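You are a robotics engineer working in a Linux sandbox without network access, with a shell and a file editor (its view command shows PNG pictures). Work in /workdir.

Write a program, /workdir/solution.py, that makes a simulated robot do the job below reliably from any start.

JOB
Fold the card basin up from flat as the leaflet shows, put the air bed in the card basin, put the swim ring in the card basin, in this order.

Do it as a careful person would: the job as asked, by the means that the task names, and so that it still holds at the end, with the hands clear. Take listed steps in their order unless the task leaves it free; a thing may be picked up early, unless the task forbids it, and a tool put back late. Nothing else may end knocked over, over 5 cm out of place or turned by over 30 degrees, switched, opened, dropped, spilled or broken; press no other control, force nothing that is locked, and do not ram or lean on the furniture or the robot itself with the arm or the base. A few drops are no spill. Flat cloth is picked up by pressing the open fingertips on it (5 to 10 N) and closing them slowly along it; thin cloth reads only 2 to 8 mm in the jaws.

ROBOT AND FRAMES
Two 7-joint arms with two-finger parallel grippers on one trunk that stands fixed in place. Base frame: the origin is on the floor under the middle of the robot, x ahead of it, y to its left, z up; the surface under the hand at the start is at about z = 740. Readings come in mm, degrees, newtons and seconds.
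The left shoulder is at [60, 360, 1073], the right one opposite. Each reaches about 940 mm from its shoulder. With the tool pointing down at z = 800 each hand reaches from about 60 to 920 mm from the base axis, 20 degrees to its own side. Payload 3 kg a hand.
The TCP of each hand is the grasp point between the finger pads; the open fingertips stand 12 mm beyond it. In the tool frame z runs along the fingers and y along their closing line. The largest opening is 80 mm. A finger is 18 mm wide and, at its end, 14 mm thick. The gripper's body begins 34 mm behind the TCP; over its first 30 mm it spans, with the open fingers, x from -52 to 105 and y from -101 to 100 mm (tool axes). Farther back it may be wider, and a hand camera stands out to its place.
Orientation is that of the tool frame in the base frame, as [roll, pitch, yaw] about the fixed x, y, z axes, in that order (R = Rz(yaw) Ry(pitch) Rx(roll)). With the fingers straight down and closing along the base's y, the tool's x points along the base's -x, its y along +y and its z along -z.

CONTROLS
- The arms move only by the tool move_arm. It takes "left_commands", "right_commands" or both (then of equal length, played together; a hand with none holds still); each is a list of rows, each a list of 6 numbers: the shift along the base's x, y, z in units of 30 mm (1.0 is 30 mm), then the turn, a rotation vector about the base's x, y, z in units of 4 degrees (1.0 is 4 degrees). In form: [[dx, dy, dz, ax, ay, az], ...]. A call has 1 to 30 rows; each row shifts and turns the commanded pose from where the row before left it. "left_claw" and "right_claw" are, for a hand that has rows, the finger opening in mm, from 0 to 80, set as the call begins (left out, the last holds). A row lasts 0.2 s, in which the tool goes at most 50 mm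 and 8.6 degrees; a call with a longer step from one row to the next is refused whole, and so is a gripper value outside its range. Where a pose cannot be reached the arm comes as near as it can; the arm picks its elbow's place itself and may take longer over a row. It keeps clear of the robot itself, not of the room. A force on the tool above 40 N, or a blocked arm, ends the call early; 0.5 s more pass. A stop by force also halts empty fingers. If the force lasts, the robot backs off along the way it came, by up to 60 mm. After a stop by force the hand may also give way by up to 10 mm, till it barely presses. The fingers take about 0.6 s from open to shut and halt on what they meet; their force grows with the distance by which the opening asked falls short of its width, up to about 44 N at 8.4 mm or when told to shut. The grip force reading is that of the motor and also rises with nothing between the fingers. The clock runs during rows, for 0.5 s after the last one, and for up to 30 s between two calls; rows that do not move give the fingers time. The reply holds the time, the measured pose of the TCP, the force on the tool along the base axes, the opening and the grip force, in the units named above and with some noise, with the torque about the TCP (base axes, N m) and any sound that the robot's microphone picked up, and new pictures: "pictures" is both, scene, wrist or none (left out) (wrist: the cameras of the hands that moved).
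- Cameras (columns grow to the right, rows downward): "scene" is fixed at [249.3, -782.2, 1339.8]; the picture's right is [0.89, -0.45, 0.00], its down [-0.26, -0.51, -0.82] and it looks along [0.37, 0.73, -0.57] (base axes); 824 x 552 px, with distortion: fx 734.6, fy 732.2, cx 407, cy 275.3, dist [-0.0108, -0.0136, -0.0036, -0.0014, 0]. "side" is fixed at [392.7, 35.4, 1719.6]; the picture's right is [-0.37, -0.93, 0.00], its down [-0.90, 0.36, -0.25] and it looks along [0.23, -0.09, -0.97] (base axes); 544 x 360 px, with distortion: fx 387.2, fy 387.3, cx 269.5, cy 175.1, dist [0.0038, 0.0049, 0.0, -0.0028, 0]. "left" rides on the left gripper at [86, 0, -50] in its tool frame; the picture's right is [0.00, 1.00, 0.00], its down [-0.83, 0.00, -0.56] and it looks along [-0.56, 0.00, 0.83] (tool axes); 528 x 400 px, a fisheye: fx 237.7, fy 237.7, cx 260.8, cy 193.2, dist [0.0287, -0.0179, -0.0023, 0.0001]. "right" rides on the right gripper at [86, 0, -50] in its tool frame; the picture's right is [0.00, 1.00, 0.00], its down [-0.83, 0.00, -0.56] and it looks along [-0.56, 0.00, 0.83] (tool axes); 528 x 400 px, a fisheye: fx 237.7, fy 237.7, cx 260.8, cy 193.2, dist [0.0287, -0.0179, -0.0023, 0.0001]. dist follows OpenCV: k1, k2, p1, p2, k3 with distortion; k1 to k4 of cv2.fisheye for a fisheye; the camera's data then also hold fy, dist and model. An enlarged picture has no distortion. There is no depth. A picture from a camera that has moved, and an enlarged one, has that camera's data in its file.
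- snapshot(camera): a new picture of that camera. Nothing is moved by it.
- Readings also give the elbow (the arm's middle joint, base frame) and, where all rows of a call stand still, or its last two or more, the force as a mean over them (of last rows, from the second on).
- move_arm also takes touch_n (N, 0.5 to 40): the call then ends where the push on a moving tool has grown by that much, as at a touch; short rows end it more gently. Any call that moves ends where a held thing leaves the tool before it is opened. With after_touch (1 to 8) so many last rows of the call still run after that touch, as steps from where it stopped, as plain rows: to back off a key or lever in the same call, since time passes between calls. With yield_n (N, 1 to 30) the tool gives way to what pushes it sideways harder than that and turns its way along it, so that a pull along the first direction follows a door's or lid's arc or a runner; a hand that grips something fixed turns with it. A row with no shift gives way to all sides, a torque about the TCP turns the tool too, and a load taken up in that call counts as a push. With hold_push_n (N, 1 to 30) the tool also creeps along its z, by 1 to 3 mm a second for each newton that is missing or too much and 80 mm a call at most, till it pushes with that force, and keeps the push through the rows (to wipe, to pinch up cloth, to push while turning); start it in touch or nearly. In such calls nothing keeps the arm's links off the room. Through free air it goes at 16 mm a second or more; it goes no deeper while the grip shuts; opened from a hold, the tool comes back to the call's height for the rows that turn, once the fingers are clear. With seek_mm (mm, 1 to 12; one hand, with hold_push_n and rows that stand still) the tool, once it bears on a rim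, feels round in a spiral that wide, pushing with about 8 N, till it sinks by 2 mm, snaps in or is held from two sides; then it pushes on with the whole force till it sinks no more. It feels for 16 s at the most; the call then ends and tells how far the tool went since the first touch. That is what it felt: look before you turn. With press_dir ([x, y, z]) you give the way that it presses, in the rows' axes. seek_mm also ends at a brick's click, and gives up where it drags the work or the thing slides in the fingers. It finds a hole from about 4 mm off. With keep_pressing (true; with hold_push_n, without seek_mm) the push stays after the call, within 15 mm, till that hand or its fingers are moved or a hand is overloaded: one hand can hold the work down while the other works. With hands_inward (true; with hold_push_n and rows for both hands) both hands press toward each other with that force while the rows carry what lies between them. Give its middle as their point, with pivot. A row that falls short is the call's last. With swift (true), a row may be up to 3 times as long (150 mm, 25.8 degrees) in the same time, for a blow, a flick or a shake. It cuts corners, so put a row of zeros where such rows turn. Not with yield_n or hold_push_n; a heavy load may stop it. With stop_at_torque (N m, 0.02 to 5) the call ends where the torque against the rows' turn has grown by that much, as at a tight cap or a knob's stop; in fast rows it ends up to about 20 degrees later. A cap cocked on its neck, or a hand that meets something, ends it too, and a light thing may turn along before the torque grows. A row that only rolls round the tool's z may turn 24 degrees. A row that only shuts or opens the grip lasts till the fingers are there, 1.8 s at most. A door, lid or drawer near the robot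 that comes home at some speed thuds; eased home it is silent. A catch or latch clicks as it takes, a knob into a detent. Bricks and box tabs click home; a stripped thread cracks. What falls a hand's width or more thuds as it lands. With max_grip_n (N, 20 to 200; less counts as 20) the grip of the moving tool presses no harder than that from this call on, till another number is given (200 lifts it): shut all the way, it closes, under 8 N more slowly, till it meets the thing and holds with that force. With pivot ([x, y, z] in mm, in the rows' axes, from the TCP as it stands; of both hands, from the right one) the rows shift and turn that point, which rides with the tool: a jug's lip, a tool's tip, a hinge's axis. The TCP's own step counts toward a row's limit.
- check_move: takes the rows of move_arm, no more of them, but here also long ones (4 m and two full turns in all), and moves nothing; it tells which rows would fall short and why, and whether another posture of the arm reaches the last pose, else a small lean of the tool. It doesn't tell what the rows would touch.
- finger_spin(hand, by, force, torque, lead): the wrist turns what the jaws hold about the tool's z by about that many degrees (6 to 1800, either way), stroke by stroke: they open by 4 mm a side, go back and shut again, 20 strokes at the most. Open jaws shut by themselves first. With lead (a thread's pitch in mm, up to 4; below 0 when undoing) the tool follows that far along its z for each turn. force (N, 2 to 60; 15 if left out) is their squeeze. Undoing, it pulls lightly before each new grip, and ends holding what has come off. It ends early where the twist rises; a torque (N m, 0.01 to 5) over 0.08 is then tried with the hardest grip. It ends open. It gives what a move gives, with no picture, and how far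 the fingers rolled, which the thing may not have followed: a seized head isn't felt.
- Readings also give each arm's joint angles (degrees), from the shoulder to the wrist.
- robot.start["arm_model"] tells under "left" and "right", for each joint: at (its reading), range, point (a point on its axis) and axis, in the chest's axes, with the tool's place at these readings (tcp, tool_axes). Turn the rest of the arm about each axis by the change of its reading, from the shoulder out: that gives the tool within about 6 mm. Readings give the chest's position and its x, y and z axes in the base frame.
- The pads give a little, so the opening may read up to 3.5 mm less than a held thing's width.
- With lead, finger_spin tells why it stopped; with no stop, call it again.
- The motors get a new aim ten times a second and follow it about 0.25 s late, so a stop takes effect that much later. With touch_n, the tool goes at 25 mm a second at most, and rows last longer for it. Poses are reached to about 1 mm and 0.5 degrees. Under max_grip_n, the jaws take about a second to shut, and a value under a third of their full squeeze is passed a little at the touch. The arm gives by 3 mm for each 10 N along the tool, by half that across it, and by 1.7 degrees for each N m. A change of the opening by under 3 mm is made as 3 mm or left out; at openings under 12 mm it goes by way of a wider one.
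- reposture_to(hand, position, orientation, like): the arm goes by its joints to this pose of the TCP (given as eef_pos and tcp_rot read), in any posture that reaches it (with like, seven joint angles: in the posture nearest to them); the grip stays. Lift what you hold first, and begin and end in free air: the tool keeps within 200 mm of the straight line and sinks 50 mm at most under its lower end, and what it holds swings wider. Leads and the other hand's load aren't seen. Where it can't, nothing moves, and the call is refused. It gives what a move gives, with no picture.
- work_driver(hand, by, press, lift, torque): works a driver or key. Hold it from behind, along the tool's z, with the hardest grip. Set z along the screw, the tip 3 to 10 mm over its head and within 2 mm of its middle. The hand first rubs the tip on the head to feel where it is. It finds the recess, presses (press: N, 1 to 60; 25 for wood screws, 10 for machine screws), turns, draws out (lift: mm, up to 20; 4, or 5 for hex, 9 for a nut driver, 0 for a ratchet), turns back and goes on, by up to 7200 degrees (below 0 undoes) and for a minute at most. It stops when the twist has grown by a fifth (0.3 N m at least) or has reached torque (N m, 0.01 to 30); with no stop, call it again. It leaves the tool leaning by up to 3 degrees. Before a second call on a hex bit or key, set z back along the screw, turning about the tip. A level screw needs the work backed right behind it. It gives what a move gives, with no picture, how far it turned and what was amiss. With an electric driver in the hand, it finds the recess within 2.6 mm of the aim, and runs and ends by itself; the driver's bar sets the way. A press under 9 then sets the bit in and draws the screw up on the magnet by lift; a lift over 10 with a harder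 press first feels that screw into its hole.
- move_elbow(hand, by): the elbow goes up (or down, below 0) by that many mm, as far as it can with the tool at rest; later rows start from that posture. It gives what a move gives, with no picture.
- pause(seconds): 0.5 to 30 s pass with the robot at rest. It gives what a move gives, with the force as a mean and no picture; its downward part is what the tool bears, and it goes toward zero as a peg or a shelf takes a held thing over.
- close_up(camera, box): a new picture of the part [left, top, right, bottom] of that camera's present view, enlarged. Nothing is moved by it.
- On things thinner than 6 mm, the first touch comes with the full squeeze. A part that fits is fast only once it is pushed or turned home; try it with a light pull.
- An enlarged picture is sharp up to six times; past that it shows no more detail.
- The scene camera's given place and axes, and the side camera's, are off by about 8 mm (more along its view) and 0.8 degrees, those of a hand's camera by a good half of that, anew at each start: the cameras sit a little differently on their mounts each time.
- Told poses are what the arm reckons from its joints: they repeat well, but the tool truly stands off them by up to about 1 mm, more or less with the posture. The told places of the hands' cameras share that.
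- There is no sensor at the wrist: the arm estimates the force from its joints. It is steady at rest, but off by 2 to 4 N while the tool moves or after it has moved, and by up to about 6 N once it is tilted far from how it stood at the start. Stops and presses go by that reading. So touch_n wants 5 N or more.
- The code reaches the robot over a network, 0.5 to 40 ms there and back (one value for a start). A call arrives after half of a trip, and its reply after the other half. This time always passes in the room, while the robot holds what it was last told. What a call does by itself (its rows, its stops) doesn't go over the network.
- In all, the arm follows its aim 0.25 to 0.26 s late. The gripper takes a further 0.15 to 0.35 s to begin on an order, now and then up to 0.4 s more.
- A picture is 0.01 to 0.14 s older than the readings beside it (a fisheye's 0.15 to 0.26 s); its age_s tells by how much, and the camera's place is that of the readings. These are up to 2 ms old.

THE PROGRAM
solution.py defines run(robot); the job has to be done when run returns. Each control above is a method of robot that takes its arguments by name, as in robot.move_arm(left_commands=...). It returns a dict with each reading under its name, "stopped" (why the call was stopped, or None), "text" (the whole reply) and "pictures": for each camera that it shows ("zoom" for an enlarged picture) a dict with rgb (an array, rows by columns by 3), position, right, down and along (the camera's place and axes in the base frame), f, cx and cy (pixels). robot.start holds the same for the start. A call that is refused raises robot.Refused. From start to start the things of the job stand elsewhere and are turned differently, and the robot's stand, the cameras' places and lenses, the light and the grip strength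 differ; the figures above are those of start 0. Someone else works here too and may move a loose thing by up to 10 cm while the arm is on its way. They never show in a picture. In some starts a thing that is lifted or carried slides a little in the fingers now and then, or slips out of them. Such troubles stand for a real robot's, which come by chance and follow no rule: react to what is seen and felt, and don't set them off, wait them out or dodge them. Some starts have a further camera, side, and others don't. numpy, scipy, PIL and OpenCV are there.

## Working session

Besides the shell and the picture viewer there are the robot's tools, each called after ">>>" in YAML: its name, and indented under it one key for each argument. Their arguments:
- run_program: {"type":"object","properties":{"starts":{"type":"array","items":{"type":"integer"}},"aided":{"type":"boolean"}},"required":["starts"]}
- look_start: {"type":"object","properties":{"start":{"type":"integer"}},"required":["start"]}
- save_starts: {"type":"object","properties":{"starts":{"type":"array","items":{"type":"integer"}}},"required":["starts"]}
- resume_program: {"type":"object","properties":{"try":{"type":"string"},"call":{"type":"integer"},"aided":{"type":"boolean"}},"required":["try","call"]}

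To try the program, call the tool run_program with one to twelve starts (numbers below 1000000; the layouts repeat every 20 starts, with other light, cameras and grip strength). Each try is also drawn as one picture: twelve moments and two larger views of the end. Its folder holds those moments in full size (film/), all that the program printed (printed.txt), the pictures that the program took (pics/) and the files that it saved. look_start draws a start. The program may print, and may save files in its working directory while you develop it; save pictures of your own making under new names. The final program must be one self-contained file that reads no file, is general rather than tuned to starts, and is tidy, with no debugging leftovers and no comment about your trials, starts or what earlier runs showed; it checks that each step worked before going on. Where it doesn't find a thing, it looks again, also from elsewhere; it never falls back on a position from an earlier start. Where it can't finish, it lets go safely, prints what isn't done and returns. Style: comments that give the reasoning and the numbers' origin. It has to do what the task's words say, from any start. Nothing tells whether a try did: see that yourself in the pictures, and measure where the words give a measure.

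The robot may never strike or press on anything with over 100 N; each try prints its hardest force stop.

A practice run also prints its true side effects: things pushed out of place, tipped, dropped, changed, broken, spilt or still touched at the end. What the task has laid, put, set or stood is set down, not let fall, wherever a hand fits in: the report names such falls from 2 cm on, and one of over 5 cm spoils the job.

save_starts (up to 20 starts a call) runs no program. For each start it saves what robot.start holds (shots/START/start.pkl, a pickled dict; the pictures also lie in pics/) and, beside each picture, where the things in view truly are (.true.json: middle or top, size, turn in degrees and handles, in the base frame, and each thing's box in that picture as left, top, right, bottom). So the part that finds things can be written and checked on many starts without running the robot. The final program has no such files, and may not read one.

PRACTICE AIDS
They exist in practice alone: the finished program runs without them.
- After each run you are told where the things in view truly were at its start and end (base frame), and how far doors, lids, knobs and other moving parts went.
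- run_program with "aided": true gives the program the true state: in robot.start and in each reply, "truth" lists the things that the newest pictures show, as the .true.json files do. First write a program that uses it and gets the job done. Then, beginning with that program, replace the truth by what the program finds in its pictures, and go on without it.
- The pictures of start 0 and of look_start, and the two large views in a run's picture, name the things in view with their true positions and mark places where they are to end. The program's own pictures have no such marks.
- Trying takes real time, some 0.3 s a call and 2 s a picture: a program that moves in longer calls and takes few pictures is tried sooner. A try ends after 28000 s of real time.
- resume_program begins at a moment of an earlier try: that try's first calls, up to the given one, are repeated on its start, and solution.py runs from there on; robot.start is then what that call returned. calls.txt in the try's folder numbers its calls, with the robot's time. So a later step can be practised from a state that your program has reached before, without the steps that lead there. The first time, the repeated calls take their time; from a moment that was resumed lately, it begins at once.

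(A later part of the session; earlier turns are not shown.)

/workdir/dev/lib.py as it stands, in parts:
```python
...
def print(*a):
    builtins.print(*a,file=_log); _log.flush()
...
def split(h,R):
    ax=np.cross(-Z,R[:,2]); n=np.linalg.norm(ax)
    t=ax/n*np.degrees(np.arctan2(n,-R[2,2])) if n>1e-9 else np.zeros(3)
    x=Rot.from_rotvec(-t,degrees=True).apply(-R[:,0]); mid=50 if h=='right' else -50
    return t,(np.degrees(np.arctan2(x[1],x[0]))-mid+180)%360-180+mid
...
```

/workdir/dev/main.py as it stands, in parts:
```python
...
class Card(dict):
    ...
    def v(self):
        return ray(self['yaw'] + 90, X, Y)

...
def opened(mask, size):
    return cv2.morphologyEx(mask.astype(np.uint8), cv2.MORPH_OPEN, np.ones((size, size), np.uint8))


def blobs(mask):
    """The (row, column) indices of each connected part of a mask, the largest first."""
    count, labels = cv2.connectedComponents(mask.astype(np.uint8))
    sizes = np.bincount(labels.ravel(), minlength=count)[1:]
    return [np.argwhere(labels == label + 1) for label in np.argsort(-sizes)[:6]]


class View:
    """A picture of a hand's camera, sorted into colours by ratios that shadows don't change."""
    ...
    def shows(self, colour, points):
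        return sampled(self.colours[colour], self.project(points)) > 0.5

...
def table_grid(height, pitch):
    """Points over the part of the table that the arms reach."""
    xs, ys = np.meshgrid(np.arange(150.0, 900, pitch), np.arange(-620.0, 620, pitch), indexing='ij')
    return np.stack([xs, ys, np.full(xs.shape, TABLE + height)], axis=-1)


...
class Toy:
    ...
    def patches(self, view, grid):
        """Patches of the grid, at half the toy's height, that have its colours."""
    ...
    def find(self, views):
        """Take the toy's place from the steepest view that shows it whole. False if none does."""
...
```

>>> run_program:
  starts: [203,217]

```text
start 203: the program ran to its end; ended at 618 s after 358 calls; force stops 1, the hardest at 40 N; side effects: none; picture: runs/087_start203/film.png
truly, at the start (base frame, mm): card basin middle [568.0, -106.0, 741.0], turned 92.0 degrees; air bed middle [601.0, -362.0, 749.0], turned 178.0 degrees; card basin top [565.0, -106.0, 742.0], turned 92.0 degrees; swim ring middle [513.0, 273.0, 749.0], turned -103.0 degrees; card basin right inner wall middle [561.0, 69.0, 741.0], turned to 0.0 degrees (shut 90.0, open 0.0); card basin right wall top middle [562.0, 44.0, 741.0], turned to 0.0 degrees (shut 90.0, open 0.0); card basin left inner wall middle [576.0, -282.0, 741.0], turned to 0.0 degrees (shut 90.0, open 0.0); card basin left back ear middle [483.0, -238.0, 741.0], turned to 0.0 degrees (shut 90.0, open 0.0); card basin left wall top middle [575.0, -256.0, 741.0], turned to 0.0 degrees (shut 90.0, open 0.0); card basin right outer wall middle [563.0, 18.0, 741.0], turned to 0.0 degrees (shut 90.0, open 0.0); card basin left outer wall middle [574.0, -230.0, 741.0], turned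 to 0.0 degrees (shut 90.0, open 0.0); card basin right back ear middle [473.0, 19.0, 741.0], turned to 0.0 degrees (shut 90.0, open 0.0); card basin right front ear middle [654.0, 26.0, 741.0], turned to 0.0 degrees (shut 90.0, open 0.0); card basin left front ear middle [664.0, -231.0, 741.0], turned to 0.0 degrees (shut 90.0, open 0.0); card basin leaflet middle [800.0, -11.0, 873.0], turned -81.0 degrees; card basin back wall middle [476.0, -110.0, 741.0], turned to -0.0 degrees (shut 90.0, open 0.0)
truly, at the end (base frame, mm): card basin middle [424.0, 21.0, 741.0], turned -91.0 degrees; air bed middle [601.0, -362.0, 749.0], turned 178.0 degrees; card basin top [428.0, 21.0, 742.0], turned -91.0 degrees; swim ring middle [463.0, 345.0, 749.0], turned -104.0 degrees; card basin right wall top middle [423.0, -78.0, 788.0], turned to 88.2 degrees (shut 90.0, open 0.0); card basin right inner wall middle [423.0, -75.0, 765.0], turned to 90.9 degrees (shut 90.0, open 0.0); card basin right outer wall middle [422.0, -80.0, 765.0], turned to 89.4 degrees (shut 90.0, open 0.0); card basin right front ear middle [384.0, -77.0, 763.0], turned to 89.6 degrees (shut 90.0, open 0.0); card basin right back ear middle [461.0, -78.0, 763.0], turned to 89.6 degrees (shut 90.0, open 0.0); card basin front wall middle [356.0, 22.0, 765.0], turned to 89.3 degrees (shut 90.0, open 0.0); card basin back wall middle [493.0, 20.0, 765.0], turned to 89.3 degrees (shut 90.0, open 0.0); card basin left wall top middle [426.0, 120.0, 788.0], turned to 88.8 degrees (shut 90.0, open 0.0); card basin left outer wall middle [426.0, 122.0, 765.0], turned to 89.4 degrees (shut 90.0, open 0.0); card basin left inner wall middle [426.0, 117.0, 765.0], turned to 90.3 degrees (shut 90.0, open 0.0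); card basin left front ear middle [388.0, 120.0, 763.0], turned to 89.6 degrees (shut 90.0, open 0.0); card basin left back ear middle [465.0, 119.0, 763.0], turned to 89.6 degrees (shut 90.0, open 0.0)
truly, parts that move: card basin right inner wall turns from 90 (shut) to 0 (open) degrees: 0 at the start, 0 to 107.5 on the way, 90.9 at the end; card basin right wall top turns from 90 (shut) to 0 (open) degrees: 0 at the start, 0 to 104.1 on the way, 88.2 at the end; card basin left inner wall turns from 90 (shut) to 0 (open) degrees: 0 at the start, 0 to 97.4 on the way, 90.3 at the end; card basin left back ear turns from 90 (shut) to 0 (open) degrees: 0 at the start, -13.5 to 151.9 on the way, 89.6 at the end; card basin left wall top turns from 90 (shut) to 0 (open) degrees: 0 at the start, 0 to 103.8 on the way, 88.8 at the end; card basin right outer wall turns from 90 (shut) to 0 (open) degrees: 0 at the start, -0.1 to 90.5 on the way, 89.4 at the end; card basin left outer wall turns from 90 (shut) to 0 (open) degrees: 0 at the start, 0 to 90.5 on the way, 89.4 at the end; card basin right back ear turns from 90 (shut) to 0 (open) degrees: 0 at the start, -13.5 to 152.5 on the way, 89.6 at the end
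Stopped: the air bed was not found. Not done: put the air bed in it, put the swim ring in it

start 217: the program ran to its end; ended at 675 s after 404 calls; force stops 0; side effects: none; picture: runs/087_start217/film.png
truly, at the start (base frame, mm): card basin middle [541.0, 8.0, 741.0], turned 50.0 degrees; air bed middle [623.0, -210.0, 749.0], turned 155.0 degrees; card basin top [538.0, 11.0, 742.0], turned 50.0 degrees; swim ring middle [571.0, 335.0, 749.0], turned -59.0 degrees; card basin right back ear middle [554.0, 165.0, 741.0], turned to 0.0 degrees (shut 90.0, open 0.0); card basin back wall middle [470.0, 67.0, 741.0], turned to 0.0 degrees (shut 90.0, open 0.0); card basin right outer wall middle [621.0, 103.0, 741.0], turned to 0.0 degrees (shut 90.0, open 0.0); card basin right wall top middle [638.0, 123.0, 741.0], turned to 0.0 degrees (shut 90.0, open 0.0); card basin right inner wall middle [654.0, 142.0, 741.0], turned to 0.0 degrees (shut 90.0, open 0.0); card basin left front ear middle [527.0, -149.0, 741.0], turned to 0.0 degrees (shut 90.0, open 0.0); card basin front wall middle [611.0, -51.0, 741.0], turned to 0.0 degrees (shut 90.0, open 0.0); card basin left outer wall middle [460.0, -87.0, 741.0], turned to 0.0 degrees (shut 90.0, open 0.0); card basin left wall top middle [444.0, -107.0, 741.0], turned to 0.0 degrees (shut 90.0, open 0.0); card basin left inner wall middle [427.0, -126.0, 741.0], turned to 0.0 degrees (shut 90.0, open 0.0); card basin right front ear middle [693.0, 48.0, 741.0], turned to 0.0 degrees (shut 90.0, open 0.0); card basin leaflet middle [867.0, -57.0, 873.0], turned -103.0 degrees
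truly, at the end (base frame, mm): card basin middle [473.0, 21.0, 741.0], turned -88.0 degrees; air bed middle [471.0, -14.0, 751.0], turned 92.0 degrees; card basin top [477.0, 21.0, 742.0], turned -88.0 degrees; swim ring middle [471.0, 68.0, 751.0], turned -147.0 degrees; card basin right wall top middle [477.0, -77.0, 788.0], turned to 88.7 degrees (shut 90.0, open 0.0); card basin left wall top middle [470.0, 120.0, 788.0], turned to 89.0 degrees (shut 90.0, open 0.0); card basin right outer wall middle [477.0, -80.0, 765.0], turned to 89.4 degrees (shut 90.0, open 0.0); card basin right front ear middle [438.0, -79.0, 763.0], turned to 89.6 degrees (shut 90.0, open 0.0); card basin left outer wall middle [469.0, 122.0, 765.0], turned to 89.5 degrees (shut 90.0, open 0.0); card basin right inner wall middle [477.0, -75.0, 765.0], turned to 91.0 degrees (shut 90.0, open 0.0); card basin left inner wall middle [470.0, 118.0, 765.0], turned to 91.4 degrees (shut 90.0, open 0.0); card basin left front ear middle [431.0, 118.0, 763.0], turned to 89.6 degrees (shut 90.0, open 0.0); card basin left back ear middle [508.0, 121.0, 763.0], turned to 89.6 degrees (shut 90.0, open 0.0); card basin right back ear middle [515.0, -76.0, 763.0], turned to 89.6 degrees (shut 90.0, open 0.0); card basin front wall middle [404.0, 19.0, 765.0], turned to 89.3 degrees (shut 90.0, open 0.0); card basin back wall middle [542.0, 24.0, 765.0], turned to 89.3 degrees (shut 90.0, open 0.0)
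truly, parts that move: card basin right back ear turns from 90 (shut) to 0 (open) degrees: 0 at the start, -8.9 to 151.3 on the way, 89.6 at the end; card basin back wall turns from 90 (shut) to 0 (open) degrees: 0 at the start, 0 to 145.2 on the way, 89.3 at the end; card basin right outer wall turns from 90 (shut) to 0 (open) degrees: 0 at the start, -0.3 to 90.5 on the way, 89.4 at the end; card basin right wall top turns from 90 (shut) to 0 (open) degrees: 0 at the start, 0 to 103.9 on the way, 88.7 at the end; card basin right inner wall turns from 90 (shut) to 0 (open) degrees: 0 at the start, 0 to 104.9 on the way, 91 at the end; card basin left front ear turns from 90 (shut) to 0 (open) degrees: 0 at the start, -8.8 to 151.4 on the way, 89.6 at the end; card basin front wall turns from 90 (shut) to 0 (open) degrees: 0 at the start, 0 to 145 on the way, 89.3 at the end; card basin left outer wall turns from 90 (shut) to 0 (open) degrees: 0 at the start, 0 to 90.5 on the way, 89.5 at the end
draw the blank to the table's edge: the card is not where it was seen
Done: the basin is folded, with the air bed and the swim ring in it.
```

```bash
cd /workdir && tail -24 runs/087_start203/calls.txt | tr '\n' ';'; echo; python3 - <<'E'
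import glob
from PIL import Image
fs=sorted(glob.glob('/workdir/runs/087_start203/pics/*_[lr]*.png'))
print([f.split('/')[-1] for f in fs[-14:]])
fs=fs[-12:-6]
ims=[Image.open(f) for f in fs]; W,H=ims[0].size
o=Image.new('RGB',(3*W,2*H))
for i,m in enumerate(ims): o.paste(m,(i%3*W,i//3*H))
o.save('/workdir/tmp/v.png'); print([f.split('/')[-1] for f in fs])
E
ls dev; cat runs/087_start203/pics/$(ls runs/087_start203/pics | grep right.json | tail -1)
```

```text
335 593.5 s reposture_to;336 594.5 s pause;337 594.6 s snapshot;338 594.6 s snapshot;339 598.1 s move_arm;340 599.1 s pause;341 599.1 s snapshot;342 599.2 s snapshot;343 602.3 s move_arm;344 603.4 s pause;345 603.4 s snapshot;346 603.4 s snapshot;347 608.1 s move_arm;348 609.1 s pause;349 609.1 s snapshot;350 609.1 s snapshot;351 612.9 s move_arm;352 613.9 s pause;353 614.0 s snapshot;354 614.0 s snapshot;355 617.0 s move_arm;356 618.0 s pause;357 618.0 s snapshot;358 618.1 s snapshot;
['355_right.png', '360_left.png', '380_left.png', '381_right.png', '384_left.png', '385_right.png', '388_left.png', '389_right.png', '393_left.png', '394_right.png', '397_left.png', '398_right.png', '401_left.png', '402_right.png']
['380_left.png', '381_right.png', '384_left.png', '385_right.png', '388_left.png', '389_right.png']
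__pycache__
cam.py
dragtest.py
kin.py
lib.py
main.py
off.py
sliptest.py
steps.py
swingtest.py
wrap.py
{"position": [333.9, -22.1, 1039.4], "right": [-0.0013, 1.0, -0.001], "down": [0.8261, 0.0016, 0.5635], "along": [0.5636, -0.0001, -0.8261], "f": 237.7, "cx": 260.8, "cy": 193.2, "fy": 237.7, "dist": [0.0287, -0.0179, -0.0023, 0.0001], "model": "fisheye", "age_s": 0.164}
```

View /workdir/tmp/v.png

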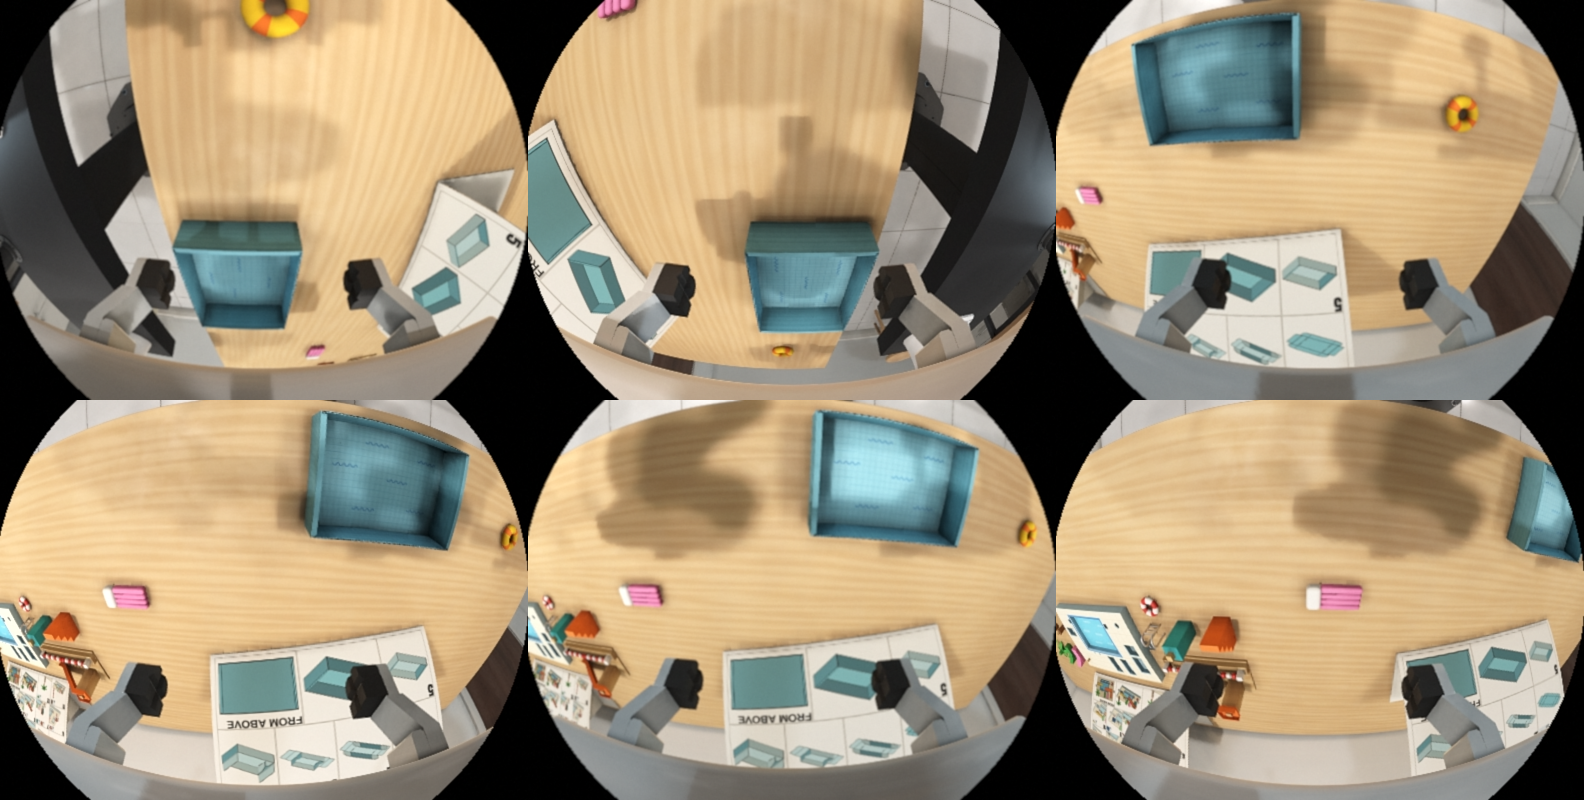

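```bash
cd /workdir && cat dev/off.py | head -40; cat > dev/col.py <<'E'
import sys,json,glob,numpy as np,cv2
sys.path.insert(0,'/workdir/dev'); import main as M
from PIL import Image
def load(f):
    d=json.load(open(f[:-4]+'.json')); d['rgb']=np.array(Image.open(f).convert('RGB')); return d
def view(f):
    h='left' if 'left' in f.split('/')[-1] else 'right'
    return M.View(h,load(f),{x:np.zeros(6) for x in M.HANDS})
E
python3 - <<'E'
import sys; sys.path.insert(0,'/workdir/dev')
from col import *
f='/workdir/runs/087_start203/pics/389_right.png'; d=load(f); v=view(f)
rgb=cv2.GaussianBlur(d['rgb'].astype(np.float32),(0,0),.8)
print('table',np.median(rgb[150:170,250:300].reshape(-1,3),0))
for r in range(184,213,3): print(rgb[r,285].round(),v.colours['pink'][r,285],end=' | ')
print('\npillow',rgb[197,257].round(),v.colours['white'][197,257])
print('wood share',v.colours['wood'][20:170,100:400].mean())
E
```

```text
import sys,glob,json,pickle; sys.path.insert(0,'/workdir/dev')
from main import *
def load(f,m):
    p=json.load(open(f[:-4]+'.json')); p['rgb']=cv2.imread(f)[...,::-1].copy()
    v=View('left' if 'left' in f else 'right',p,m); v.rgb=p['rgb']; return v
def state(run,k=0): return pickle.load(open(sorted(glob.glob(run+'/state_*.pkl'))[k],'rb'))
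def pics(run): return sorted(f for f in glob.glob(run+'/pics/*.png') if ('left' in f or 'right' in f))
table [225.98657 191.38855 141.60857]
[155. 103.  91.] 0.0 | [169.  87. 112.] 1.0 | [243. 153. 191.] 1.0 | [227. 133. 171.] 1.0 | [241. 147. 187.] 1.0 | [228. 133. 171.] 1.0 | [241. 147. 186.] 1.0 | [218. 123. 161.] 1.0 | [237. 153. 177.] 1.0 | [221. 176. 136.] 0.0 | 
pillow [248. 244. 236.] 1.0
wood share 0.9996
```

```bash
cd /workdir && python3 - <<'E'
import sys; sys.path.insert(0,'/workdir/dev')
from col import *
grid=M.table_grid(10,2)
for f in sorted(glob.glob('/workdir/runs/087_start203/pics/*_[lr]*.png'))[-11:]:
    v=view(f); t=M.Toy('air bed',40,82); o=[]
    pink=v.shows('pink',grid)
    for patch in t.patches(v,grid):
        mid,sides,a=cv2.minAreaRect(grid[tuple(patch.T)][:,:2].astype(np.float32)); o.append((np.round(mid).tolist(),np.round(sides).tolist(),round(np.linalg.norm(v.place[:2]-mid)/(v.place[2]-740),2)))
    print(f[-13:],[len(b)*4 for b in M.blobs(M.opened(pink,3))],o,t.find([v]))
f='/workdir/runs/087_start203/pics/389_right.png'; v=view(f); d=load(f)
m=np.zeros_like(d['rgb']); m[...,0]=255*v.colours['pink']; m[...,1]=255*v.colours['white']
c=lambda a:cv2.resize(a[172:222,235:325],None,fx=6,fy=6,interpolation=cv2.INTER_NEAREST)
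Image.fromarray(np.hstack([c(d['rgb']),c(m)])).save('/workdir/tmp/v.png')
E
```

```text
381_right.png [572] [] False
/384_left.png [2248] [([597.0, -350.0], [64.0, 38.0], np.float64(1.77))] False
385_right.png [2360] [([599.0, -356.0], [60.0, 38.0], np.float64(0.99))] False
/388_left.png [2324] [([597.0, -352.0], [60.0, 38.0], np.float64(1.05))] False
389_right.png [2316] [([599.0, -363.0], [78.0, 42.0], np.float64(0.69))] True
/393_left.png [] [] False
394_right.png [2404] [([600.0, -357.0], [66.0, 36.0], np.float64(1.71))] False
/397_left.png [2300] [([595.0, -350.0], [60.0, 38.0], np.float64(1.5))] False
398_right.png [2380] [([600.0, -355.0], [58.0, 40.0], np.float64(0.95))] False
/401_left.png [2200] [([596.0, -362.0], [92.0, 36.0], np.float64(2.24))] False
402_right.png [2416] [([600.0, -357.0], [62.0, 40.0], np.float64(1.43))] False
```

View /workdir/tmp/v.png

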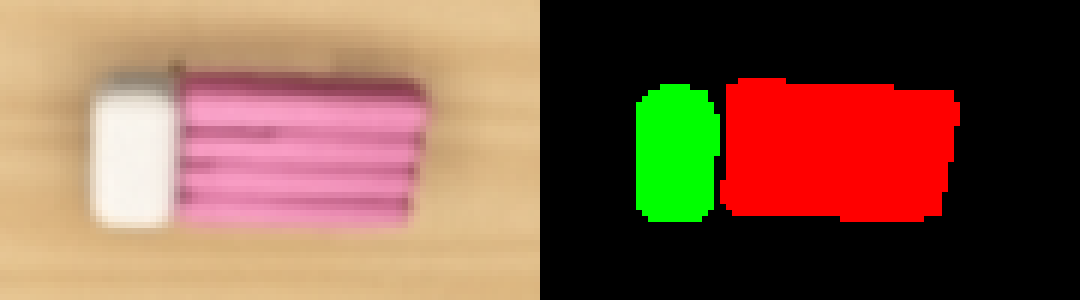

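```bash
cd /workdir && cat mk && wc -l src/*.py && cat src/2_vision.py
```

```text
#!/bin/bash
# builds dev/main.py from src; with "final" also copies it to solution.py, with "dev" makes the logging wrapper
cd /workdir; cat src/[1-9]_*.py > dev/main.py; python3 -c "import sys; sys.path.insert(0,'dev'); import main" || exit 1
[ "$1" = final ] && cp dev/main.py solution.py
[ "$1" = dev ] && printf "import sys; sys.path.insert(0,'/workdir/dev')\nfrom wrap import run\n" > solution.py
exit 0
  172 src/1_base.py
  266 src/2_vision.py
  117 src/3_arms.py
  118 src/4_geom.py
  725 src/5_job.py
 1398 total
# ---------------------------------------------------------------- seeing

def sampled(image, pixels):
    pixels = pixels.astype(np.float32)
    return cv2.remap(image, pixels[..., 0], pixels[..., 1], cv2.INTER_LINEAR)


def opened(mask, size):
    return cv2.morphologyEx(mask.astype(np.uint8), cv2.MORPH_OPEN, np.ones((size, size), np.uint8))


def blobs(mask):
    """The (row, column) indices of each connected part of a mask, the largest first."""
    count, labels = cv2.connectedComponents(mask.astype(np.uint8))
    sizes = np.bincount(labels.ravel(), minlength=count)[1:]
    return [np.argwhere(labels == label + 1) for label in np.argsort(-sizes)[:6]]


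class View:
    """A picture of a hand's camera, sorted into colours by ratios that shadows don't change."""

    def __init__(self, hand, picture, mounts):
        self.hand, self.lens, self.mounts = hand, picture, mounts
        self.place = np.array(picture['position'], float)
        self.axes = np.array([picture[name] for name in ('right', 'down', 'along')], float).T
        rgb = cv2.GaussianBlur(picture['rgb'].astype(np.float32), (0, 0), 0.8)
        r, g, b = np.moveaxis(rgb + 1, -1, 0)
        lit = rgb.max(axis=-1) > 25
        table = lit & (r > 1.35 * b) & (r > g) & (r < 1.6 * g) & (g < 2.2 * b)
        if table.sum() > 2000:
            # Each camera has its own cast: balance it to the wood's hue in neutral light.
            r, b = r * 1.23 / np.median((r / g)[table]), b * np.median((g / b)[table]) / 1.44
        rows, columns = np.indices(lit.shape)
        gripper = (rows > 335) | (rows > 250) & (np.abs(columns - picture['cx']) > 62)    # when open
        self.warmth = r - b     # linear in the colour, so half-way is the middle of a blurred edge
        self.colours = {name: (mask & lit).astype(np.float32) for name, mask in {
            'card': (g > 1.22 * r) & (b > 1.15 * r),
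            'wood': (r > 1.35 * b) & (r > g) & (r < 1.6 * g) & (g > 1.1 * b) & (g < 2.2 * b),
            'bare': (g < 1.03 * r) & (b < 1.03 * r) & (r < 1.6 * g) & (g < 2.2 * b) & (r > 35) & ~gripper,
            'yellow': (g > 2.6 * b) & (r > g) & (r < 1.55 * g),
            'orange': (r > 3.2 * b) & (r >= 1.55 * g),
            'pink': (r > 1.4 * g) & (b > 1.1 * g),
            'white': (r < 1.3 * b) & (g < 1.15 * r) & (g > 70),
        }.items()}

    def project(self, points, mount=None):
        """Pixels of base points. `mount` is how the camera truly sits: a shift and a turn."""
        mount = self.mounts[self.hand] if mount is None else mount
        local = ((points - self.place) @ self.axes - mount[:3]) @ turned(mount[3:], 1)
        radius = np.hypot(local[..., 0], local[..., 1]) + 1e-9
        angle = np.arctan2(radius, local[..., 2])
        held = np.minimum(angle, 1.2)   # the lens's polynomial holds only within its picture
        scale = angle * np.polyval([*self.lens['dist'][3::-1], 1], held ** 2) / radius
        return np.stack([self.lens['cx'] + self.lens['f'] * scale * local[..., 0],
                         self.lens['cy'] + self.lens['fy'] * scale * local[..., 1]], axis=-1)

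    def shows(self, colour, points):
        return sampled(self.colours[colour], self.project(points)) > 0.5

    def silhouette(self, card):
        rims = card.rims()
        pixels = np.round(16 * self.project(np.vstack(rims))).astype(np.int32)
        mask = np.zeros(self.warmth.shape, np.uint8)
        for polygon in np.split(pixels, np.cumsum([len(rim) for rim in rims])[:-1]):
            cv2.fillPoly(mask, [polygon], 1, shift=4)
        return mask

    def agreement(self, card):
        """Pixels of card colour inside the model's silhouette, less those of bare table or floor."""
        inside = self.silhouette(card) > 0
        return float(self.colours['card'][inside].sum() - self.colours['bare'][inside].sum())

    def border(self, card):
        """Which marks lie on the silhouette, with their pixels and outward normals."""
        pixels = self.project(card.marks())
        along = self.project(card.marks(ahead=1)) - pixels
        normals = along[:, ::-1] * (1, -1) / (np.linalg.norm(along, axis=1, keepdims=True) + 1e-9)
        beside = pixels[:, None] + np.array([-2.5, 2.5])[:, None] * normals[:, None]
        covered = sampled(self.silhouette(card), beside) > 0
        chosen = np.flatnonzero(covered[:, 0] != covered[:, 1])
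        return chosen, pixels[chosen], (normals * np.where(covered[:, :1], 1, -1))[chosen]

    def edges(self, card, reach):
        """For the silhouette's marks, the nearest place within `reach` pixels where the card ends."""
        chosen, pixels, normals = self.border(card)
        if not len(chosen):
            return chosen, pixels, normals
        steps = np.arange(-reach - 3, reach + 3.1, 0.5)
        lines = pixels[:, None] + steps[:, None] * normals[:, None]
        warmth = sampled(self.warmth, lines)
        # Judge each place by the colours 3 pixels (6 steps) to either side, clear of the blur.
        inner, outer = warmth[:, :-13], warmth[:, 13:]
        before, after = warmth[:, 6:-7] - (inner + outer) / 2, warmth[:, 7:-6] - (inner + outer) / 2
        good = ((sampled(self.colours['card'], lines)[:, :-13] > 0.5)
                & (sampled(self.colours['bare'], lines)[:, 13:] > 0.5) & (before <= 0) & (after > 0))
        offsets = np.where(good, steps[6:-7] + 0.5 * before / np.minimum(before - after, -1e-6), np.inf)
        offset = offsets[np.arange(len(chosen)), np.abs(offsets).argmin(axis=1)]
        found = np.isfinite(offset)
        return chosen[found], pixels[found] + offset[found, None] * normals[found], normals[found]

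    def misfit(self, card):
        """How many of the silhouette's marks the picture bears out, and how many it contradicts."""
        _, pixels, normals = self.border(card)
        if not len(pixels):
            return 0, 0
        beside = pixels[:, None] + np.array([-3.0, 3.0])[:, None] * normals[:, None]
        cyan, wood = (sampled(self.colours[name], beside) > 0.5 for name in ('card', 'wood'))
        return int((cyan[:, 0] & wood[:, 1]).sum()), int((wood[:, 0] | cyan[:, 1]).sum())

    def astray(self, card):
        """Table inside the silhouette and card just outside it, as a share of its area."""
        inside = self.silhouette(card)
        core, near, far = (grow(inside, np.ones((size, size), np.uint8)) > 0
                           for grow, size in ((cv2.erode, 9), (cv2.dilate, 9), (cv2.dilate, 41)))
        return (self.colours['wood'][core].sum() + self.colours['card'][far & ~near].sum()) / max(inside.sum(), 1)


def rough_fit(views, guess, free):
    """Walk the free values, in shrinking steps, to where the silhouette covers the most card."""
    def score(card):
        # A small price on straying keeps an angle that no view shows at its expected value.
        return (sum(view.agreement(card) for view in views)
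                - sum(2 * abs(card[key] - guess[key]) for key in free if key not in PLACE))

    card, best = guess, score(guess)
    for step in (48, 24, 12, 6, 3):
        improved = True
        while improved:
            improved = False
            for key in free:
                for change in (step, -step):
                    trial = card.changed({key: card[key] + change / (3 if key == 'yaw' else 1)})
                    if key in PLACE or 0 <= trial[key] <= 150:
                        value = score(trial)
                        if value > best:
                            card, best, improved = trial, value, True
    return card


def fine_fit(views, card, free, mounts=None):
    """Lay the silhouette on the edges in the pictures. Given `mounts`, fit and update them too."""
    def unpack(values):
        fitted = dict(zip(HANDS, values[len(free):].reshape(-1, 6)))
        return card.changed(dict(zip(free, values))), fitted

    def residuals(values, matches):
        trial, fitted = unpack(values)
        marks = trial.marks()
        gaps = [((view.project(marks[chosen], fitted.get(view.hand)) - pixels) * normals).sum(axis=1)
                for view, (chosen, pixels, normals) in zip(views, matches)]
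        return np.concatenate(gaps + [(values - expected) / spread])

    values = np.array([card[key] for key in free], float)
    spread = [100.0 if key in PLACE else 10.0 for key in free]
    if mounts:
        values = np.concatenate([values, np.zeros(12)])
        spread += 2 * ([5.0] * 3 + [0.5] * 3)   # the stated errors of a hand's camera
    expected, spread = values.copy(), np.array(spread)
    for reach, softness in ((14, 4.0), (7, 1.5), (4, 0.6), (3, 0.5)):
        matches = [view.edges(unpack(values)[0], reach) for view in views]
        values = least_squares(residuals, values, args=(matches,), loss='cauchy', f_scale=softness,
                               max_nfev=12).x
        if mounts:
            mounts.update(unpack(values)[1])
    return unpack(values)[0]


def fits(views, card):
    """Whether the pictures bear out this card along at least 400 mm of edge, and little else."""
    agreeing, contradicting = np.sum([view.misfit(card) for view in views], axis=0)
    return agreeing >= 80 and contradicting <= 0.12 * agreeing


def table_grid(height, pitch):
    """Points over the part of the table that the arms reach."""
    xs, ys = np.meshgrid(np.arange(150.0, 900, pitch), np.arange(-620.0, 620, pitch), indexing='ij')
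    return np.stack([xs, ys, np.full(xs.shape, TABLE + height)], axis=-1)


def find_blank(views):
    """The flat blank, from the largest patch of its colour; the leaflet's drawings are far smaller."""
    grid = table_grid(1, 4)
    patches = blobs(opened(np.any([view.shows('card', grid) for view in views], axis=0), 3))
    if not patches or len(patches[0]) * 4 ** 2 < 15000:     # a fifth of the blank's area
        return None
    x, y, _ = grid[tuple(patches[0].T)].mean(axis=0)
    trials = [rough_fit(views, Card.flat(x, y, yaw), PLACE) for yaw in (-60, 0, 60)]
    card = max(trials, key=lambda trial: sum(view.agreement(trial) for view in views))
    return card.changed({'yaw': wrapped(card['yaw'], 180)})


def find_edge(views):
    """The x of the table's front edge, which runs along y: where the wood ends for good."""
    grid = table_grid(0, 2)
    found = []
    for view in views:
        near = grid[:, np.abs(grid[0, :, 1] - view.place[1]) < 220]
        wood = opened(view.shows('wood', near), 5) > 0
        seen = sampled(np.ones_like(view.warmth), view.project(near)) > 0.5
        cyan = view.shows('card', near)
        for column in np.flatnonzero(wood.any(axis=0)):
            first = wood[:, column].argmax()
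            before = slice(max(first - 10, 0), first)
            if first and seen[before, column].all() and not cyan[before, column].any():
                found.append(near[first, column, 0] - 1)
    found = np.array(found)
    if len(found) < 40:
        return None
    # The arms hide parts of the edge, so take the value on which most columns agree.
    mode = found[np.argmax([(np.abs(found - x) <= 3).sum() for x in found])]
    agreeing = found[np.abs(found - mode) <= 4]
    return float(agreeing.mean()) if len(agreeing) >= 40 else None


@dataclass
class Toy:
    name: str
    width: float                # between the jaws
    length: float
    place: np.ndarray = None    # where it was last seen, on the table's plane
    yaw: float = 0.0            # of its length
    tumbled: bool = False       # it has slipped, and may stand on its edge or lean on a wall

    @property
    def opening(self):
        """13 mm to spare on either side."""
        return self.width + 26

    @property
    def least(self):
        """The smallest outline that it can have from above."""
        return np.array([TOY_HEIGHT, 0.7 * self.length] if self.tumbled else [self.width, self.length])

    def patches(self, view, grid):
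        """Patches of the grid, at half the toy's height, that have its colours."""
        if self.name == 'swim ring':
            yellow = view.shows('yellow', grid)
            painted = cv2.morphologyEx((yellow | view.shows('orange', grid)).astype(np.uint8),
                                       cv2.MORPH_CLOSE, np.ones((3, 3), np.uint8))
            yield from (patch for patch in blobs(painted) if yellow[tuple(patch.T)].mean() > 0.3)
            return
        pink, white = view.shows('pink', grid), view.shows('white', grid)
        for tubes in blobs(opened(pink, 3)):
            if len(tubes) * 2 ** 2 > 0.35 * np.prod(self.least):
                # The white pillow covers one end of the pink tubes.
                near = np.linalg.norm(grid - grid[tuple(tubes.T)].mean(axis=0), axis=-1) < 62
                yield blobs(opened((pink | white) & near, 3))[0]

    def find(self, views):
        """Take the toy's place from the steepest view that shows it whole. False if none does."""
        grid, sightings = table_grid(10, 2), []
        for view in views:
            for patch in self.patches(view, grid):
                points = grid[tuple(patch.T)][:, :2].astype(np.float32)
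                middle, sides, angle = cv2.minAreaRect(points)
                slant = np.linalg.norm(view.place[:2] - middle) / (view.place[2] - TABLE)
                # Seen aslant, the toy's height adds to its outline on both sides alike.
                most = np.array([self.width, self.length]) + 8 + TOY_HEIGHT * slant
                if slant < 2 and np.all((self.least - 9 < np.sort(sides)) & (np.sort(sides) < most)):
                    sightings.append((slant, middle, angle + 90 * (sides[1] > sides[0])))
        if sightings:
            _, middle, self.yaw = min(sightings)
            self.place = np.array([*middle, TABLE])
        return bool(sightings)
```

```bash
cd /workdir && cat dev/col.py; ls runs/087_start203 runs/087_start203/pics; cat runs/087_start203/printed.txt | tail -20
```

```text
import sys,json,glob,numpy as np,cv2
sys.path.insert(0,'/workdir/dev'); import main as M
from PIL import Image
def load(f):
    d=json.load(open(f[:-4]+'.json')); d['rgb']=np.array(Image.open(f).convert('RGB')); return d
def view(f):
    h='left' if 'left' in f.split('/')[-1] else 'right'
    return M.View(h,load(f),{x:np.zeros(6) for x in M.HANDS})
runs/087_start203:
calls.txt
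film
film.png
pics
printed.txt
solution.py

runs/087_start203/pics:
000_left.json
000_left.png
000_right.json
000_right.png
000_scene.json
000_scene.png
000_side.json
000_side.png
003_left.json
003_left.png
004_right.json
004_right.png
012_left.json
012_left.png
013_right.json
013_right.png
017_left.json
017_left.png
029_left.json
029_left.png
030_right.json
030_right.png
038_left.json
038_left.png
039_right.json
039_right.png
043_left.json
043_left.png
048_left.json
048_left.png
063_left.json
063_left.png
064_right.json
064_right.png
069_left.json
069_left.png
074_left.json
074_left.png
100_left.json
100_left.png
101_right.json
101_right.png
106_left.json
106_left.png
111_left.json
111_left.png
133_left.json
133_left.png
134_right.json
134_right.png
140_left.json
140_left.png
141_right.json
141_right.png
145_right.json
145_right.png
161_left.json
161_left.png
162_right.json
162_right.png
165_left.json
165_left.png
181_left.json
181_left.png
182_right.json
182_right.png
186_right.json
186_right.png
202_left.json
202_left.png
203_right.json
203_right.png
206_right.json
206_right.png
223_left.json
223_left.png
224_right.json
224_right.png
227_left.json
227_left.png
244_left.json
244_left.png
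245_right.json
245_right.png
248_left.json
248_left.png
264_left.json
264_left.png
265_right.json
265_right.png
271_right.json
271_right.png
288_left.json
288_left.png
289_right.json
289_right.png
292_right.json
292_right.png
304_left.json
304_left.png
305_right.json
305_right.png
310_left.json
310_left.png
327_left.json
327_left.png
328_right.json
328_right.png
333_right.json
333_right.png
354_left.json
354_left.png
355_right.json
355_right.png
360_left.json
360_left.png
380_left.json
380_left.png
381_right.json
381_right.png
384_left.json
384_left.png
385_right.json
385_right.png
388_left.json
388_left.png
389_right.json
389_right.png
393_left.json
393_left.png
394_right.json
394_right.png
397_left.json
397_left.png
398_right.json
398_right.png
401_left.json
401_left.png
402_right.json
402_right.png
Stopped: the air bed was not found. Not done: put the air bed in it, put the swim ring in it
```

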